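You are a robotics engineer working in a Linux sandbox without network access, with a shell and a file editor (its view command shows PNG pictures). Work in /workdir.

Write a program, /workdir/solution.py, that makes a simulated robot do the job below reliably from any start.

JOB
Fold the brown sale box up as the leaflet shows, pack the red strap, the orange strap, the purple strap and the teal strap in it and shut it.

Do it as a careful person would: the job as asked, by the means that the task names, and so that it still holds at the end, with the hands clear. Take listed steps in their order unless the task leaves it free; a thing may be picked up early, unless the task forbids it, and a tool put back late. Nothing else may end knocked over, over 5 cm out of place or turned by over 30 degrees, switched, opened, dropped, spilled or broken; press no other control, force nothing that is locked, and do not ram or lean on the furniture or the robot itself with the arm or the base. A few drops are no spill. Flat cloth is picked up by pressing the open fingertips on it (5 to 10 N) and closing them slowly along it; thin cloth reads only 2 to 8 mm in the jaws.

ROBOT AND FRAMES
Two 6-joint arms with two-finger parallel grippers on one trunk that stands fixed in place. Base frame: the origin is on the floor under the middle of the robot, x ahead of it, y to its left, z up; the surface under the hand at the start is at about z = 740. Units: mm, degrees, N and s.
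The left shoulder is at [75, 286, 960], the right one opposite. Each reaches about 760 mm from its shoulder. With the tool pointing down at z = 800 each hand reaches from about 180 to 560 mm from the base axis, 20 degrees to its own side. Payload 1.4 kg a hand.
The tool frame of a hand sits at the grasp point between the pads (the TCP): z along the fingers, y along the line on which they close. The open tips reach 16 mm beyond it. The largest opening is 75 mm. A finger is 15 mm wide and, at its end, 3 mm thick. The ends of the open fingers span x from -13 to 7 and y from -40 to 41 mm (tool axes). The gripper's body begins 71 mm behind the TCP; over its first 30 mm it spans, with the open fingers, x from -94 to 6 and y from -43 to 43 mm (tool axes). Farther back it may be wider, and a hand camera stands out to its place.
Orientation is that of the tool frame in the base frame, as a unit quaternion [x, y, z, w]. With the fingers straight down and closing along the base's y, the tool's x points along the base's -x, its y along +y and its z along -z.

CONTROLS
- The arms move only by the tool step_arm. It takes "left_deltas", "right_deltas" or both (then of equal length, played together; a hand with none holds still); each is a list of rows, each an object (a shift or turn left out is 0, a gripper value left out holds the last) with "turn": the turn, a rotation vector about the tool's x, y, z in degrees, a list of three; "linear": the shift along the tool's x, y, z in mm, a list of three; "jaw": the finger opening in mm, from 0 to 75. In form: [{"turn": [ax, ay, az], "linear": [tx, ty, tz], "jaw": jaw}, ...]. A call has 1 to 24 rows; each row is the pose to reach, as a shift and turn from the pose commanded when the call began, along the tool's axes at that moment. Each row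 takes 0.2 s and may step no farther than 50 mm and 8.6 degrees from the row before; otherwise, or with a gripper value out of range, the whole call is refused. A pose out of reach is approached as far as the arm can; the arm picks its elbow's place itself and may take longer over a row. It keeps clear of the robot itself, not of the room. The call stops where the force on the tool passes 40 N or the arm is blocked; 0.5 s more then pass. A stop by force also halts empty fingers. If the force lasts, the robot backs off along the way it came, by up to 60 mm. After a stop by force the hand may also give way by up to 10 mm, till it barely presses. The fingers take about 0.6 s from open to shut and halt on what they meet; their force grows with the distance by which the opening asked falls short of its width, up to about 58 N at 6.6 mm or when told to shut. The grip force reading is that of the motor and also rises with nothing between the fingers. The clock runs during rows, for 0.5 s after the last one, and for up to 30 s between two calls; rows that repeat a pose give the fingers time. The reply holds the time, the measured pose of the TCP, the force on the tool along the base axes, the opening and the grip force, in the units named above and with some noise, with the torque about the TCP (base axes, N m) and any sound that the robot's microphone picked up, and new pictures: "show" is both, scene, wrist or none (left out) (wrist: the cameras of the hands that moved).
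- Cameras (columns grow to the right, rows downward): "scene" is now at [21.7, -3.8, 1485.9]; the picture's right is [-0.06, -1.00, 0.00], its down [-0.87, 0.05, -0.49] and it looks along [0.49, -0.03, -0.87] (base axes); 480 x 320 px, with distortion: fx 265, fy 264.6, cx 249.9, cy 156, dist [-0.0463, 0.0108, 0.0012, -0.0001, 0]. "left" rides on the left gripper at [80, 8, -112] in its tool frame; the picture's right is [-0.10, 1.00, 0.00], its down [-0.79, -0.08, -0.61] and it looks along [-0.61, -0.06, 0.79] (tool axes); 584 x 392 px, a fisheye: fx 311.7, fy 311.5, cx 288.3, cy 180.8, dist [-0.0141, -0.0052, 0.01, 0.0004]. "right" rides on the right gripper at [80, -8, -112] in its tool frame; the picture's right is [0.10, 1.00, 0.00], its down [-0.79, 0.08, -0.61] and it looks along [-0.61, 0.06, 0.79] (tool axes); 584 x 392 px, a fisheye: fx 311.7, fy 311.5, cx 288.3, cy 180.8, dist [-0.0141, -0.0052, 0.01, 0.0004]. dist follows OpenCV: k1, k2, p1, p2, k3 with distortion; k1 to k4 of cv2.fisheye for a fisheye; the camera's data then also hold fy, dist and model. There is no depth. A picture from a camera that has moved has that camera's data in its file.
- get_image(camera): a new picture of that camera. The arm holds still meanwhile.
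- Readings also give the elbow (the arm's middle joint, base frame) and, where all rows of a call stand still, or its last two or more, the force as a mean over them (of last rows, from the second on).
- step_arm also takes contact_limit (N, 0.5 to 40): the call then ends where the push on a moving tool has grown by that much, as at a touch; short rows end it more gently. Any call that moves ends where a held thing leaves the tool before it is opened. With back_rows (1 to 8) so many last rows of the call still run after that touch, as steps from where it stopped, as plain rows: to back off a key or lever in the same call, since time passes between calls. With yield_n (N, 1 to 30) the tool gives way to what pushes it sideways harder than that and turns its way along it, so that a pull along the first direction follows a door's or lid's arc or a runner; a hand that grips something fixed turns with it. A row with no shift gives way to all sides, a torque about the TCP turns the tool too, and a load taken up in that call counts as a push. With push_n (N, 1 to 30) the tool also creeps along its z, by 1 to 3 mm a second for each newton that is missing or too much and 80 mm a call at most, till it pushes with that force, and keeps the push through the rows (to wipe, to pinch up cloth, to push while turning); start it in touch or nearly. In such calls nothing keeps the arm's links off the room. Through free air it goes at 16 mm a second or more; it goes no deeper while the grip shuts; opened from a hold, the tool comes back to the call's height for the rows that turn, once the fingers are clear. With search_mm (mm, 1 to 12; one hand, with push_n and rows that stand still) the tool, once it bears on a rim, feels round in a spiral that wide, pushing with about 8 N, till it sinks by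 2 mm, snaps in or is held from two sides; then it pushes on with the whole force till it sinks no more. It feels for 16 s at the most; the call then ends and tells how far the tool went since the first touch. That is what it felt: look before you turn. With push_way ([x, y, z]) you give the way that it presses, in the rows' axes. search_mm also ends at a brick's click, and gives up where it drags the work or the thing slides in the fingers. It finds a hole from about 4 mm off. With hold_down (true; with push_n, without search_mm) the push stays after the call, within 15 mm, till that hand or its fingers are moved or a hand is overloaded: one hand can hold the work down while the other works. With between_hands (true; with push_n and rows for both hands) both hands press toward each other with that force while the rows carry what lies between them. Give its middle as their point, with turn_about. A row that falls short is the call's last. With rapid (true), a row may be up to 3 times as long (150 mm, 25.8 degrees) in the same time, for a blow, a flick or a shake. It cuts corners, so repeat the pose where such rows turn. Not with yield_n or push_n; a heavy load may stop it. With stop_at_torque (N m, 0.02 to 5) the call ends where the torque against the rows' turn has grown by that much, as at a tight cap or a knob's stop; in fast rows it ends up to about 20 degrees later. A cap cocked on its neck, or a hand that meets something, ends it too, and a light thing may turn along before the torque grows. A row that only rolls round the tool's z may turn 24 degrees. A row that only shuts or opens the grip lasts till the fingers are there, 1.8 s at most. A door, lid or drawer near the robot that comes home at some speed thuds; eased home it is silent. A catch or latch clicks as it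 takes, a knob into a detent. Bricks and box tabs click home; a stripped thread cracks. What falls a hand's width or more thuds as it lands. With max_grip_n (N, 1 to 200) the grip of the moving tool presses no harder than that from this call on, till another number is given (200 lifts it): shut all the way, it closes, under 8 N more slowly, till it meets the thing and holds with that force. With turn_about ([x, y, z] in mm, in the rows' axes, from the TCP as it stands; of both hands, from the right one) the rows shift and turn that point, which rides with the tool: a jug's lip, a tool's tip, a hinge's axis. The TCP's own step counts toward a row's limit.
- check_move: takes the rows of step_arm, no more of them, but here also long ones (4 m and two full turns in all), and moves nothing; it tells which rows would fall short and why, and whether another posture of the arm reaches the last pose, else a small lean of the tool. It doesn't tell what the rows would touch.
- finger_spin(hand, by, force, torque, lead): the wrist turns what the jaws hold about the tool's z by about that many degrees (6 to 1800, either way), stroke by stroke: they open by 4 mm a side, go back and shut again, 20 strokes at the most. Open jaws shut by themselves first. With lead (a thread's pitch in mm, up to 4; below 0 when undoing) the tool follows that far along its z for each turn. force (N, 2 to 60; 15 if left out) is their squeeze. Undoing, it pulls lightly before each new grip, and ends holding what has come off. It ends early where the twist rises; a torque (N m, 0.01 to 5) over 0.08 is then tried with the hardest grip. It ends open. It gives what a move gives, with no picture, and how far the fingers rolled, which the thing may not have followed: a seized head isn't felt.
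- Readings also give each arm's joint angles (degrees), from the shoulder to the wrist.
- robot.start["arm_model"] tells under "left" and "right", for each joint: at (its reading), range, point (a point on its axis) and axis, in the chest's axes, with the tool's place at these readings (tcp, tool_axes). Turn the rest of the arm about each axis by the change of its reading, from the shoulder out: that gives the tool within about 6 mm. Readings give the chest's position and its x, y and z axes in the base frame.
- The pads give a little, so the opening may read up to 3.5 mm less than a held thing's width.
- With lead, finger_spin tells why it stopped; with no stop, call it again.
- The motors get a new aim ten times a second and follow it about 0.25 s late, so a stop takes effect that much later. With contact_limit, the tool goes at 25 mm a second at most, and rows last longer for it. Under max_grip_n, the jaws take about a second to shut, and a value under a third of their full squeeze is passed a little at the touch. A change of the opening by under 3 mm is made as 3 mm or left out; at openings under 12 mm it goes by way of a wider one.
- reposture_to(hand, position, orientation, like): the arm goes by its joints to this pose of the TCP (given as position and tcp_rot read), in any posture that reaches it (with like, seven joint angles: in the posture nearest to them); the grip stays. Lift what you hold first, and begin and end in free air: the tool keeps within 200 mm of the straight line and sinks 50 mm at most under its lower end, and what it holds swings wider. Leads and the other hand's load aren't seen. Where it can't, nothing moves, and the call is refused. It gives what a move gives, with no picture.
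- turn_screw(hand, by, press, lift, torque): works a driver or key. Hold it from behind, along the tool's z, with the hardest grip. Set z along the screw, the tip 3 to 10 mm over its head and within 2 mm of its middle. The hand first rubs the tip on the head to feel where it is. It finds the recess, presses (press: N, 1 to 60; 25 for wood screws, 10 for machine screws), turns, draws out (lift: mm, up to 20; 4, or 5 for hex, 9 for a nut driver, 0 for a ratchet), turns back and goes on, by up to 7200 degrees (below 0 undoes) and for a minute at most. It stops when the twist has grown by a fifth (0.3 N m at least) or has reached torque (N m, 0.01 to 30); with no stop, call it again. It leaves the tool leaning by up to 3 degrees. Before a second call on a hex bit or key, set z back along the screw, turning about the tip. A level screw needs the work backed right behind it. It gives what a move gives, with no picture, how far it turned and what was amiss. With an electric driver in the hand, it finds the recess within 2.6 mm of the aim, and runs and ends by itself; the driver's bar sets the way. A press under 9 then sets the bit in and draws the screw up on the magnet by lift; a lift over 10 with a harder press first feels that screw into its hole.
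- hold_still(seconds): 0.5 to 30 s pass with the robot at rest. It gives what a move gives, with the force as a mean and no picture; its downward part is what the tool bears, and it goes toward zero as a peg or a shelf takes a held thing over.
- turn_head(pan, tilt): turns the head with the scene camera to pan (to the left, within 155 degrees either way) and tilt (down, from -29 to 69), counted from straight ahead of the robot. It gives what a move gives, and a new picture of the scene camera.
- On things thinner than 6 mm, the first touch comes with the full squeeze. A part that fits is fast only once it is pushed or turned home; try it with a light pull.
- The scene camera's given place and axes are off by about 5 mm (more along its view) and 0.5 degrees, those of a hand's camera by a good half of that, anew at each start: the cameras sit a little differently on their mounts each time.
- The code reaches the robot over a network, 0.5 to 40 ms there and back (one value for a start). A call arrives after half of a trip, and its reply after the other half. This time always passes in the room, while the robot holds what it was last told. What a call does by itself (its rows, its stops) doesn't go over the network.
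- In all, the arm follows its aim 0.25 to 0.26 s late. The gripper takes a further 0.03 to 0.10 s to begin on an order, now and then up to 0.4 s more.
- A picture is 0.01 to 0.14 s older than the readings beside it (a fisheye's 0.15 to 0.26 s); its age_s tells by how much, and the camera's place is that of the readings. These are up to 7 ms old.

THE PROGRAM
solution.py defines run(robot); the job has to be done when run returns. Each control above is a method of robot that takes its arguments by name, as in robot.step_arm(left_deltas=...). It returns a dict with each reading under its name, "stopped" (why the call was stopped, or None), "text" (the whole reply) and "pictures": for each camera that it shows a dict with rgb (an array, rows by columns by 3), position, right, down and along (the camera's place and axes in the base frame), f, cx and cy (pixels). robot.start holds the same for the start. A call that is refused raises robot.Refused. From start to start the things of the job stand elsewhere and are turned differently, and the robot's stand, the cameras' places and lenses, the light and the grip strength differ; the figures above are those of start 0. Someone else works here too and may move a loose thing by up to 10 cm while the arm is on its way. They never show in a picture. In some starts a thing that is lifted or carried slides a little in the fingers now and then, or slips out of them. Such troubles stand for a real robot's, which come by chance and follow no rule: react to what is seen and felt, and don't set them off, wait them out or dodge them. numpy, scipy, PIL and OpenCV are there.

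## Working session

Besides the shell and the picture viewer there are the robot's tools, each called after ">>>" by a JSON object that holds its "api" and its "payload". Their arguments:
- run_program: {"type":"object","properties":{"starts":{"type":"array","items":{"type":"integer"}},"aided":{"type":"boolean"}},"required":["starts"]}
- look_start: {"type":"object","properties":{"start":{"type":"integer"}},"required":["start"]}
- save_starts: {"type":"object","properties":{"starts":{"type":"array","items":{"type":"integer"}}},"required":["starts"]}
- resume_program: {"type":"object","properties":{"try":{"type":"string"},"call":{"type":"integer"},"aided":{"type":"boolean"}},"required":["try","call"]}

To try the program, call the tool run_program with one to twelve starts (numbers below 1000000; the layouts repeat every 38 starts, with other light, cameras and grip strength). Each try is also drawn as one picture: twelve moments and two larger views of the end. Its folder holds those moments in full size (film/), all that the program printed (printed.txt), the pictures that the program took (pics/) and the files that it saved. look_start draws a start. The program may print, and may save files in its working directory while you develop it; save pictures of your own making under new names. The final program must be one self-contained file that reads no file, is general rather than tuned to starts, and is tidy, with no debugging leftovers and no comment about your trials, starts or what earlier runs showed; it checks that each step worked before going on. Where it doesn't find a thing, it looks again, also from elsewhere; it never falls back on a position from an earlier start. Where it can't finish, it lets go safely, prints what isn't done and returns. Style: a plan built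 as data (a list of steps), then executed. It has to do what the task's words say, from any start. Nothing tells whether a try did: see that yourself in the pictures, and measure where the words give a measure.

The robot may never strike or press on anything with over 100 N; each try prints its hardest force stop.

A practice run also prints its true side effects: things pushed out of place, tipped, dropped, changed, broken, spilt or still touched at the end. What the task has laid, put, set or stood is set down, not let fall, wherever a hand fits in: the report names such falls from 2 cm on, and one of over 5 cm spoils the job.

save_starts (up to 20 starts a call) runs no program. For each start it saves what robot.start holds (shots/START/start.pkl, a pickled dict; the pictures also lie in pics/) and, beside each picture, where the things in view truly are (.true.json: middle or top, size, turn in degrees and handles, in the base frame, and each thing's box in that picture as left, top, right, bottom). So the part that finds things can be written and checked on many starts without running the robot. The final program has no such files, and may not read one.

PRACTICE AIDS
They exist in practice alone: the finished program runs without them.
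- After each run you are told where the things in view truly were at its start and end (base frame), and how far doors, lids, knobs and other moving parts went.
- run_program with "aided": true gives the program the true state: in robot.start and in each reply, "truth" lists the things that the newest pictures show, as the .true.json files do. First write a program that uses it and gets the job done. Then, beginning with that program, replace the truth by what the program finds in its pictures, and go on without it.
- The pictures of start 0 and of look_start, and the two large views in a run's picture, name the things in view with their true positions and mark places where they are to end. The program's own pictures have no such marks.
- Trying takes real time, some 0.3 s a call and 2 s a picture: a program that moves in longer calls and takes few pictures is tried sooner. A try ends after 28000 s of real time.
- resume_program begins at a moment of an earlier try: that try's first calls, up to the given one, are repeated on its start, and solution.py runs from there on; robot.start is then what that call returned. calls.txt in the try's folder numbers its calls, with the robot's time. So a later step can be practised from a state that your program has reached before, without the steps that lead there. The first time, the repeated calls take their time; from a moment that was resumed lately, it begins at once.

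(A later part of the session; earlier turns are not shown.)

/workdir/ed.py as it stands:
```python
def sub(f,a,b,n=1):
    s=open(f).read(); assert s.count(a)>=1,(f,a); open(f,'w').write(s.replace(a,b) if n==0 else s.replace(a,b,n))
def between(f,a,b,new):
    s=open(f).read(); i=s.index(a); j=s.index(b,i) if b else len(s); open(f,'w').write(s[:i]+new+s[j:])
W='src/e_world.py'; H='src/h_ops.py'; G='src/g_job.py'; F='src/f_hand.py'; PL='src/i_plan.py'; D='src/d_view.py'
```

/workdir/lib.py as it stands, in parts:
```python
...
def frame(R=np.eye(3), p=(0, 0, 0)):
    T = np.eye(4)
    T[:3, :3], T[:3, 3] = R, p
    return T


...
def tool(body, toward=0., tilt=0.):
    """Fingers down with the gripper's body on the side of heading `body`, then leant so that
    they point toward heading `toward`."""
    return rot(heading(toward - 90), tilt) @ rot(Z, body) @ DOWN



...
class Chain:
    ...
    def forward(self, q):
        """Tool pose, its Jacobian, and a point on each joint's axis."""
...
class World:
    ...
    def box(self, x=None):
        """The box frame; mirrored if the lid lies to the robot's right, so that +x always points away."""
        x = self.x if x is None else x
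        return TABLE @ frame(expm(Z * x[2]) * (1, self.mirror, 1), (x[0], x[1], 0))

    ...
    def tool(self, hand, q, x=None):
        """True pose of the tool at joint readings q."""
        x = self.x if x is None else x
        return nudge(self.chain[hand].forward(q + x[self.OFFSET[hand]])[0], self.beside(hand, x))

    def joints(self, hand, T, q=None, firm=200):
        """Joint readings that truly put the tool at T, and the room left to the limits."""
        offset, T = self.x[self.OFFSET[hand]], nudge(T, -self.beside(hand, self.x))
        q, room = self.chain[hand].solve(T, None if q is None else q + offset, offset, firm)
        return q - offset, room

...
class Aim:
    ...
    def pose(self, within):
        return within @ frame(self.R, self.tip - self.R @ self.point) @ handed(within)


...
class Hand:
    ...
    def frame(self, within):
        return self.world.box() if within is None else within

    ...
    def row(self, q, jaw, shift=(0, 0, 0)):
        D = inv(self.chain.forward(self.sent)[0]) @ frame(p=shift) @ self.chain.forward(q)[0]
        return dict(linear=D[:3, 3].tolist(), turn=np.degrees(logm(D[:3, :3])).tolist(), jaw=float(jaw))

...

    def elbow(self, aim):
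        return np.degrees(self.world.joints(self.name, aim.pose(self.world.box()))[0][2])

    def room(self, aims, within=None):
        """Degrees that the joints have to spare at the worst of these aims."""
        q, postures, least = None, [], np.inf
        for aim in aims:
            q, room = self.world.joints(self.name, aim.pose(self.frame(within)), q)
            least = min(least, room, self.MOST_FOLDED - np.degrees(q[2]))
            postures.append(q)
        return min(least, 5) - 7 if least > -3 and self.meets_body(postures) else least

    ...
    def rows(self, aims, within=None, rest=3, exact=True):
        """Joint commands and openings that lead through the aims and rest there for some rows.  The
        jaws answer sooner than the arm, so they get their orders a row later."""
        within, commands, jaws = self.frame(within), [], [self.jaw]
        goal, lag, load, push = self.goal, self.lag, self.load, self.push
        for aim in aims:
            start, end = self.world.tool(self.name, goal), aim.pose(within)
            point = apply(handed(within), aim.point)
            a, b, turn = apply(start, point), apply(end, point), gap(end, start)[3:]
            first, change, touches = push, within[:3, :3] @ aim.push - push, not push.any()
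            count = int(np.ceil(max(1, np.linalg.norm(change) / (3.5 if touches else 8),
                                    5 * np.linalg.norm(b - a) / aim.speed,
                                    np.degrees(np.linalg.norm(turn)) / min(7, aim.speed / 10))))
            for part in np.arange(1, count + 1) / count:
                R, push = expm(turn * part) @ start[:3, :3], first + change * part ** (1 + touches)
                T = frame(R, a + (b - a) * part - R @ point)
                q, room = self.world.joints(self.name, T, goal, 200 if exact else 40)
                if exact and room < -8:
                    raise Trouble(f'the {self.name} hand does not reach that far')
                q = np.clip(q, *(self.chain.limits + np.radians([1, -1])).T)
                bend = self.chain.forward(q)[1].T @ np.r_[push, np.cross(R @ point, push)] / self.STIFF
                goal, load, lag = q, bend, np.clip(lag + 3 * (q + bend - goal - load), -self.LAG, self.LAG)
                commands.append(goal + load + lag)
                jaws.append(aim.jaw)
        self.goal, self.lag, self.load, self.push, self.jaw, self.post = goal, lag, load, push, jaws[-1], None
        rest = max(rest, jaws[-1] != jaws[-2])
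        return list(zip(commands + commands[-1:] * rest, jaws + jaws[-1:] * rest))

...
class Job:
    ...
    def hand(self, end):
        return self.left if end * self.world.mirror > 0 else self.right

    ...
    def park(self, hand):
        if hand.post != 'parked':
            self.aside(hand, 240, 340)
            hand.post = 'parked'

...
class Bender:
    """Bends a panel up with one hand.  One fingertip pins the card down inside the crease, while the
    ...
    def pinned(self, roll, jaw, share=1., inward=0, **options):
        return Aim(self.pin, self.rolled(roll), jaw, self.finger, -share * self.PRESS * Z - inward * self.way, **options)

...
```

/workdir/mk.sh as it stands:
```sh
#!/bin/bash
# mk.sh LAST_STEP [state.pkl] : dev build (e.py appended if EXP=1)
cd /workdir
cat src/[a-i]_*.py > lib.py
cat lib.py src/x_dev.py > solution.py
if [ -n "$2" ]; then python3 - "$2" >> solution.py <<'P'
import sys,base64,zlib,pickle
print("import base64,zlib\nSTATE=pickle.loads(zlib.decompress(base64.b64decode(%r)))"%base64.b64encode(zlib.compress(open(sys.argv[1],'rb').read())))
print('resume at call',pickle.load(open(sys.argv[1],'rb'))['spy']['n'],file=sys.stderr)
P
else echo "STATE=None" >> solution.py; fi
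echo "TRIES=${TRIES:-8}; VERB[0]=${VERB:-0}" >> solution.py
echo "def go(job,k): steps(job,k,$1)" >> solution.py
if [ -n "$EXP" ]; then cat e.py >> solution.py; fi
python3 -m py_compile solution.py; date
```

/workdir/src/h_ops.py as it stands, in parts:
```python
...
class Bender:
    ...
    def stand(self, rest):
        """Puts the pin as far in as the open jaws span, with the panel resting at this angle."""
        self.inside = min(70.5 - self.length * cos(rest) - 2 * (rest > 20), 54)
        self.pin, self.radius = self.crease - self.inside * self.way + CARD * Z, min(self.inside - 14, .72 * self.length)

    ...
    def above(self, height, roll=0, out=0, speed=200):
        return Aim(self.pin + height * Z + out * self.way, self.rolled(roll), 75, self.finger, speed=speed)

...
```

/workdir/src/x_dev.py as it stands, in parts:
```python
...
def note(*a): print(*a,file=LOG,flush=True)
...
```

>>> {"api": "resume_program", "payload": {"try": "121_start10", "call": 48, "aided": true}}

```text
start 10: the program ran to its end; ended at 127 s after 23 calls; force stops 0; side effects: sale box is still touched; sale box lid is still touched; picture: runs/122_start10/film.png
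truly, at the start (base frame, mm): brown sale box middle [486.0, -52.0, 741.0], turned -178.0 degrees; red strap middle [370.0, 278.0, 750.0], turned -118.0 degrees; brown sale box inside top [486.0, -54.0, 743.0], turned -178.0 degrees; orange strap middle [595.0, 251.0, 750.0], turned 139.0 degrees; purple strap middle [395.0, -474.0, 750.0], turned 54.0 degrees; teal strap middle [559.0, -474.0, 750.0], turned -100.0 degrees; brown sale box right lid wing middle [396.0, -275.0, 741.0], turned to 0.0 degrees (shut 90.0, open 0.0); brown sale box right back ear middle [383.0, -165.0, 741.0], turned to 0.0 degrees (shut 90.0, open 0.0); brown sale box right front ear middle [377.0, 58.0, 741.0], turned to -0.0 degrees (shut 90.0, open 0.0); brown sale box right side middle [380.0, -55.0, 741.0], turned to 0.0 degrees (shut 90.0, open 0.0); brown sale box lid middle [492.0, -269.0, 741.0], turned to 0.0 degrees (shut 90.0, open 0.0); brown sale box back wall middle [489.0, -163.0, 741.0], turned to -0.0 degrees (shut 90.0, open 0.0); brown sale box front wall middle [483.0, 59.0, 741.0], turned to -0.0 degrees (shut 90.0, open 0.0); brown sale box wall top middle [482.0, 87.0, 741.0], turned to -0.0 degrees (shut 90.0, open 0.0); brown sale box lid flap middle [495.0, -370.0, 741.0], turned to 0.0 degrees (shut 90.0, open 0.0); brown sale box inner wall middle [481.0, 115.0, 741.0], turned to 0.0 degrees (shut 90.0, open 0.0)
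truly, at the end (base frame, mm): brown sale box middle [393.0, 26.0, 741.0], turned 179.0 degrees; red strap middle [499.0, 275.0, 750.0], turned -117.0 degrees; brown sale box inside top [393.0, 24.0, 743.0], turned 179.0 degrees; orange strap middle [595.0, 251.0, 750.0], turned 139.0 degrees; purple strap middle [395.0, -474.0, 750.0], turned 54.0 degrees; brown sale box back wall middle [391.0, -86.0, 741.0], turned to -0.0 degrees (shut 90.0, open 0.0); brown sale box left side middle [499.0, 23.0, 742.0], turned to 0.0 degrees (shut 90.0, open 0.0); brown sale box lid middle [388.0, -192.0, 741.0], turned to 0.0 degrees (shut 90.0, open 0.0); brown sale box left front ear middle [501.0, 136.0, 742.0], turned to 0.0 degrees (shut 90.0, open 0.0); brown sale box left back ear middle [497.0, -87.0, 742.0], turned to 0.2 degrees (shut 90.0, open 0.0); brown sale box front wall middle [395.0, 137.0, 742.0], turned to 0.0 degrees (shut 90.0, open 0.0); brown sale box right back ear middle [285.0, -83.0, 742.0], turned to 0.1 degrees (shut 90.0, open 0.0); brown sale box left lid wing middle [484.0, -197.0, 742.0], turned to 0.1 degrees (shut 90.0, open 0.0); brown sale box right lid wing middle [292.0, -193.0, 742.0], turned to 0.0 degrees (shut 90.0, open 0.0); brown sale box wall top middle [396.0, 165.0, 742.0], turned to 0.0 degrees (shut 90.0, open 0.0); brown sale box inner wall middle [397.0, 192.0, 742.0], turned to 0.0 degrees (shut 90.0, open 0.0)
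truly, parts that move: brown sale box right lid wing turns from 90 (shut) to 0 (open) degrees: 0 at the start, 0 to 0 on the way, 0 at the end; brown sale box right back ear turns from 90 (shut) to 0 (open) degrees: 0 at the start, 0 to 0.1 on the way, 0.1 at the end; brown sale box right front ear turns from 90 (shut) to 0 (open) degrees: -0 at the start, -0 to -0 on the way, 0 at the end; brown sale box right side turns from 90 (shut) to 0 (open) degrees: 0 at the start, 0 to 0 on the way, 0 at the end; brown sale box lid turns from 90 (shut) to 0 (open) degrees: 0 at the start, 0 to 0 on the way, 0 at the end; brown sale box back wall turns from 90 (shut) to 0 (open) degrees: -0 at the start, -0 to -0 on the way, -0 at the end; brown sale box front wall turns from 90 (shut) to 0 (open) degrees: -0 at the start, -0 to -0 on the way, 0 at the end; brown sale box wall top turns from 90 (shut) to 0 (open) degrees: -0 at the start, -0 to -0 on the way, 0 at the end
```

```bash
cd /workdir; tail -15 runs/122_start10/log.txt | cut -c1-230; python3 - <<'E'
import glob,cv2,numpy as np
f=sorted(glob.glob('runs/122_start10/pics/*scene.png'))[-3:]
cv2.imwrite('v/o.png',np.hstack([cv2.resize(cv2.imread(x)[60:300,120:380],None,fx=2,fy=2) for x in f]))
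E
```

```text
  v1 l 1.00 box [394.4  24.5  -1.8] err [ 1.4 -1.5 -0.8]   
    62 l d[ 0.3 -5.1 -5.4] F[-5.  1. 29.] w74 g0 
    trim 16.0 elbow 55
    63 l d[-6.3 -2.6 -5.2] F[ 6.  1. 23.] w60 g0 
10 q [ 32.1  49.9  85.   28.5  79.7 -61.4] sent-q [ 1.   7.9  5.3  7.9 -0.1  1.4] F [ 5.8 -1.3 23.4] [ 1.9 -0.5 17.2] [-92.9  49.5 -76.9  11.3  18.    0.3]
    64 l d[-7.4 -2.2 -5.1] F[ 6.  1. 24.] w60 g0 
20 q [ 34.5  44.   98.1  13.4  85.5 -60.8] sent-q [ 0.9  7.7  6.4 12.5 -2.7  2.3] F [ 5.6 -1.6 23.7] [ 1.9  0.6 16.1] [-117.9   63.8  -82.9   12.7   23.7    0.9]
    65 l d[-9.3 -2.4 -6.5] F[ 7.  1. 24.] w60 g0 
28 q [ 36.3  40.7 108.    0.1  89.8 -60.7] sent-q [ 1.   8.   6.  16.9 -4.   2.8] F [ 6.6 -1.3 23.7] [ 1.9  0.8 16. ] [-131.7   74.   -89.4   14.8   27.4    0.7]
    66 l d[-10.2  -2.6  -7.8] F[ 6.  2. 24.] w60 g0 
34 q [ 38.   39.6 113.9  -9.1  93.8 -61. ] sent-q [ 0.8  7.8  6.3 19.  -5.4  3. ] F [ 5.9 -2.4 23.5] [ 2.1 -0.7 16.4] [-138.8   81.2  -95.4   15.6   29.6    0.2]
    68 l d[-11.4  -2.9  -9.5] F[ 7.  2. 22.] w60 g0 
39 q [ 39.3  39.4 118.5 -17.2  96.6 -62.2] sent-q [ 0.8  7.8  6.3 20.7 -5.9  3.2] F [ 7.4 -1.8 22. ] [ 2.7  0.3 17.2] [-140.9   86.4 -100.5   16.8   30.7   -0. ]
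    70 l d[-11.9  -2.6 -10.4] F[ 4.  0. 28.] w59 g0 
44 q [ 40.9  40.  122.5 -25.6 100.1 -63.8] sent-q [ 0.5  9.2  6.2 22.2 -6.8  4.2] F [ 4.3 -0.5 27.6] [ 2.   0.5 16.3] [-147.1   96.9 -114.    18.3   33.     0.5]
```

View /workdir/v/o.png

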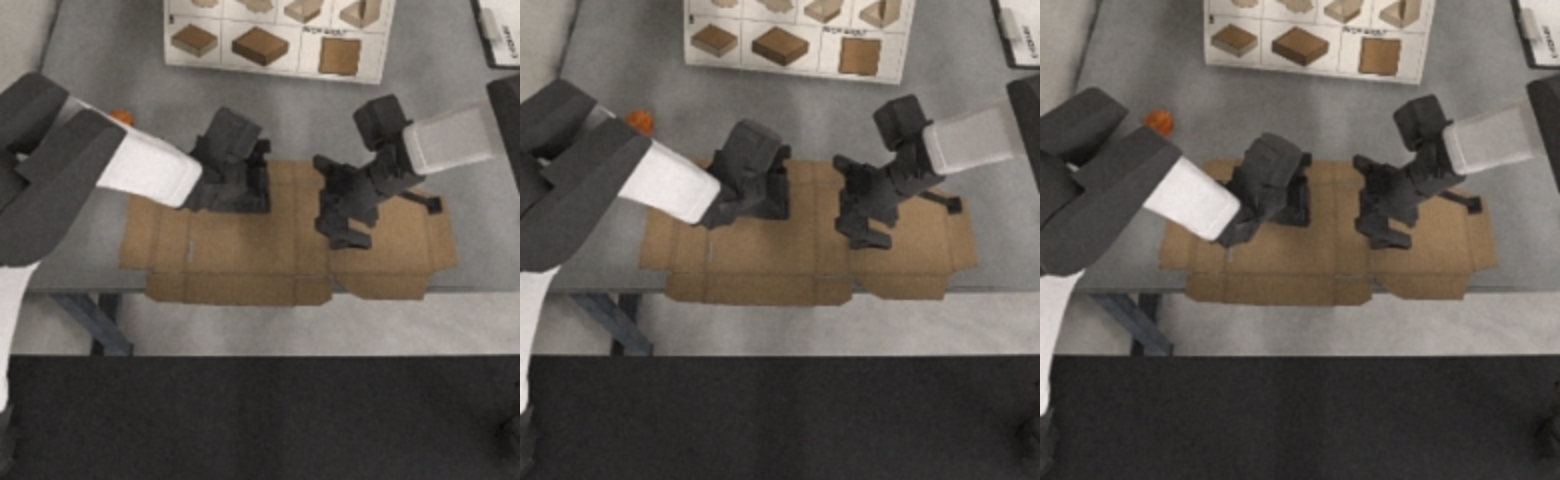

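```bash
cd /workdir; python3 - <<'E'
from ed import *
sub(F,"""    def elbow(self, aim):""","""    def bent(self, q, arm, push):
        \"\"\"How far the joints give when a point of the tool, so far from the TCP, presses with this force.\"\"\"
        return self.chain.forward(q)[1].T @ np.r_[push, np.cross(arm, push)] / self.STIFF

    def elbow(self, aim):""")
sub(F,"bend = self.chain.forward(q)[1].T @ np.r_[push, np.cross(R @ point, push)] / self.STIFF","bend = self.bent(q, R @ point, push)")
sub(F,"""        q, postures, least = None, [], np.inf
        for aim in aims:
            q, room = self.world.joints(self.name, aim.pose(self.frame(within)), q)
""","""        q, postures, least, within = None, [], np.inf, self.frame(within)
        for aim in aims:
            q, room = self.world.joints(self.name, aim.pose(within), q)
""")
sub(F,"            postures.append(q)\n","            postures.append(q + self.bent(q, within[:3, :3] @ aim.R @ aim.point, within[:3, :3] @ aim.push))\n")
E
cat > e.py <<'E'
def go(job,k):
    S=job.robot; w=job.world
    h=job.right; job.park(h); job.park(job.left)
    for x,y in ((397,25),(397,90),(385,25)):
      w.x[:3]=x,y,0
      for along in (195,225,255):
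        out=[]
        for tilt in (-8,0,8):
          b=Bender(h,'wing-',along,-90,44); b.upright=tool(-90,-90,tilt)
          a=b.pinned(-4.3,75); B=w.box(); q,_=w.joints('right',a.pose(B)); ql=q+h.bent(q,B[:3,:3]@a.R@a.point,a.push)+h.LAG*(0,1,1,0,0,0)
          rows=[h.row(p,75) for p in (*np.linspace(h.sent,q,3)[1:],ql)]+[h.row(q+1.5*(ql-q),75)]
          t=S.r.check_move(right_deltas=rows)['text']
          out.append('%d: el%d %s'%(tilt,np.degrees(q[2]),re.findall(r'row (\d+): the arm would meet.*?short by (\d+)',t) or t[:20]))
        note(x,y,along,h.chain.forward(ql)[0][:3,3].round(),out)
E
EXP=1 ./mk.sh 3 runs/121_start10/s03.pkl
```

```text
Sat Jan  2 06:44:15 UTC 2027resume at call 48
```

>>> {"api": "resume_program", "payload": {"try": "121_start10", "call": 48}}

```text
start 10: the program ran to its end; ended at 98 s after 29 calls; force stops 0; side effects: none; picture: runs/123_start10/film.png
truly, at the start (base frame, mm): brown sale box middle [486.0, -52.0, 741.0], turned -178.0 degrees; red strap middle [370.0, 278.0, 750.0], turned -118.0 degrees; brown sale box inside top [486.0, -54.0, 743.0], turned -178.0 degrees; orange strap middle [595.0, 251.0, 750.0], turned 139.0 degrees; purple strap middle [395.0, -474.0, 750.0], turned 54.0 degrees; teal strap middle [559.0, -474.0, 750.0], turned -100.0 degrees; brown sale box right lid wing middle [396.0, -275.0, 741.0], turned to 0.0 degrees (shut 90.0, open 0.0); brown sale box right back ear middle [383.0, -165.0, 741.0], turned to 0.0 degrees (shut 90.0, open 0.0); brown sale box right front ear middle [377.0, 58.0, 741.0], turned to -0.0 degrees (shut 90.0, open 0.0); brown sale box right side middle [380.0, -55.0, 741.0], turned to 0.0 degrees (shut 90.0, open 0.0); brown sale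 box lid middle [492.0, -269.0, 741.0], turned to 0.0 degrees (shut 90.0, open 0.0); brown sale box back wall middle [489.0, -163.0, 741.0], turned to -0.0 degrees (shut 90.0, open 0.0); brown sale box front wall middle [483.0, 59.0, 741.0], turned to -0.0 degrees (shut 90.0, open 0.0); brown sale box wall top middle [482.0, 87.0, 741.0], turned to -0.0 degrees (shut 90.0, open 0.0); brown sale box lid flap middle [495.0, -370.0, 741.0], turned to 0.0 degrees (shut 90.0, open 0.0); brown sale box inner wall middle [481.0, 115.0, 741.0], turned to 0.0 degrees (shut 90.0, open 0.0)
truly, at the end (base frame, mm): brown sale box middle [393.0, 26.0, 742.0], turned 179.0 degrees; red strap middle [499.0, 275.0, 750.0], turned -117.0 degrees; brown sale box inside top [393.0, 24.0, 743.0], turned 179.0 degrees; orange strap middle [595.0, 251.0, 750.0], turned 139.0 degrees; purple strap middle [395.0, -474.0, 750.0], turned 54.0 degrees; teal strap middle [559.0, -474.0, 750.0], turned -100.0 degrees; brown sale box lid flap middle [386.0, -293.0, 742.0], turned to 0.0 degrees (shut 90.0, open 0.0); brown sale box right lid wing middle [292.0, -193.0, 742.0], turned to 0.0 degrees (shut 90.0, open 0.0); brown sale box right front ear middle [290.0, 140.0, 742.0], turned to 0.0 degrees (shut 90.0, open 0.0); brown sale box lid middle [388.0, -192.0, 741.0], turned to 0.0 degrees (shut 90.0, open 0.0); brown sale box inner wall middle [397.0, 192.0, 742.0], turned to 0.0 degrees (shut 90.0, open 0.0); brown sale box wall top middle [396.0, 165.0, 742.0], turned to 0.0 degrees (shut 90.0, open 0.0); brown sale box front wall middle [396.0, 137.0, 742.0], turned to 0.0 degrees (shut 90.0, open 0.0); brown sale box right back ear middle [285.0, -83.0, 742.0], turned to 0.1 degrees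 (shut 90.0, open 0.0); brown sale box left lid wing middle [484.0, -197.0, 742.0], turned to 0.1 degrees (shut 90.0, open 0.0); brown sale box back wall middle [391.0, -86.0, 742.0], turned to -0.0 degrees (shut 90.0, open 0.0)
truly, parts that move: brown sale box right lid wing turns from 90 (shut) to 0 (open) degrees: 0 at the start, 0 to 0 on the way, 0 at the end; brown sale box right back ear turns from 90 (shut) to 0 (open) degrees: 0 at the start, 0 to 0.1 on the way, 0.1 at the end; brown sale box right front ear turns from 90 (shut) to 0 (open) degrees: -0 at the start, -0 to -0 on the way, 0 at the end; brown sale box right side turns from 90 (shut) to 0 (open) degrees: 0 at the start, 0 to 0 on the way, 0 at the end; brown sale box lid turns from 90 (shut) to 0 (open) degrees: 0 at the start, 0 to 0 on the way, 0 at the end; brown sale box back wall turns from 90 (shut) to 0 (open) degrees: -0 at the start, -0 to -0 on the way, -0 at the end; brown sale box front wall turns from 90 (shut) to 0 (open) degrees: -0 at the start, -0 to -0 on the way, 0 at the end; brown sale box wall top turns from 90 (shut) to 0 (open) degrees: -0 at the start, -0 to -0 on the way, 0 at the end
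```

```bash
cd /workdir; tail -10 $(ls -d runs/123*)/log.txt | cut -c1-230
```

```text
397 25 195 [ 214. -191.  728.] ['-8: el127 every row is in reac', "0: el132 [('4', '26')]", "8: el137 [('4', '49')]"]
397 25 225 [ 211. -216.  731.] ["-8: el132 [('4', '6')]", "0: el136 [('4', '34')]", "8: el140 [('4', '54')]"]
397 25 255 [ 208. -240.  733.] ["-8: el137 [('4', '18')]", "0: el140 [('4', '40')]", "8: el143 [('3', '6')]"]
397 90 195 [ 220. -136.  718.] ['-8: el114 every row is in reac', '0: el120 every row is in reac', "8: el126 [('4', '36')]"]
397 90 225 [ 217. -162.  723.] ['-8: el120 every row is in reac', "0: el126 [('4', '14')]", "8: el131 [('4', '43')]"]
397 90 255 [ 215. -187.  727.] ['-8: el126 every row is in reac', "0: el131 [('4', '25')]", "8: el136 [('4', '48')]"]
385 25 195 [ 205. -192.  730.] ['-8: el129 every row is in reac', "0: el134 [('4', '39')]", "8: el139 [('3', '14')]"]
385 25 225 [ 202. -216.  733.] ["-8: el134 [('4', '22')]", "0: el139 [('4', '45')]", "8: el143 [('3', '17')]"]
385 25 255 [ 198. -240.  735.] ["-8: el139 [('4', '30')]", "0: el143 [('3', '8')]", "8: el146 [('3', '21')]"]
```

```bash
cd /workdir; python3 - <<'E'
from ed import *
between(H,"        for tilt in (0, 8, 16, 24):\n            self.upright","    def stand(","""        elbow = hand.elbow(self.above(0))
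        self.upright = tool(body, body, 8 if elbow < 62 else -8 if elbow > 131 else 0)

""")
E
./mk.sh 21; sed -n '/^class Bender/,/def stand/p' src/h_ops.py
```

```text
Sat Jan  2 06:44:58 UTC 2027
class Bender:
    """Bends a panel up with one hand.  One fingertip pins the card down inside the crease, while the
    other takes the panel by its edge.  The tool rolls about the pin to raise that other finger."""
    PRESS, GRIP = 27, 11

    def __init__(self, hand, name, along, body, roll, held=False):
        _, crease, self.way, _ = PANELS[name]
        self.hand, self.name, self.upright, self.roll, self.held = hand, name, tool(body), roll, held
        self.crease = vec(*crease, 0) + along * np.abs(np.cross(self.way, Z))
        self.length = max((vec(*corner) - crease) @ self.way[:2] for part in family(name) for corner in PANELS[part][3])
        self.finger = -int(np.sign(self.upright[:, 1] @ self.way))
        self.stand(0)
        elbow = hand.elbow(self.above(0))
        self.upright = tool(body, body, 8 if elbow < 62 else -8 if elbow > 131 else 0)

    def stand(self, rest):
```

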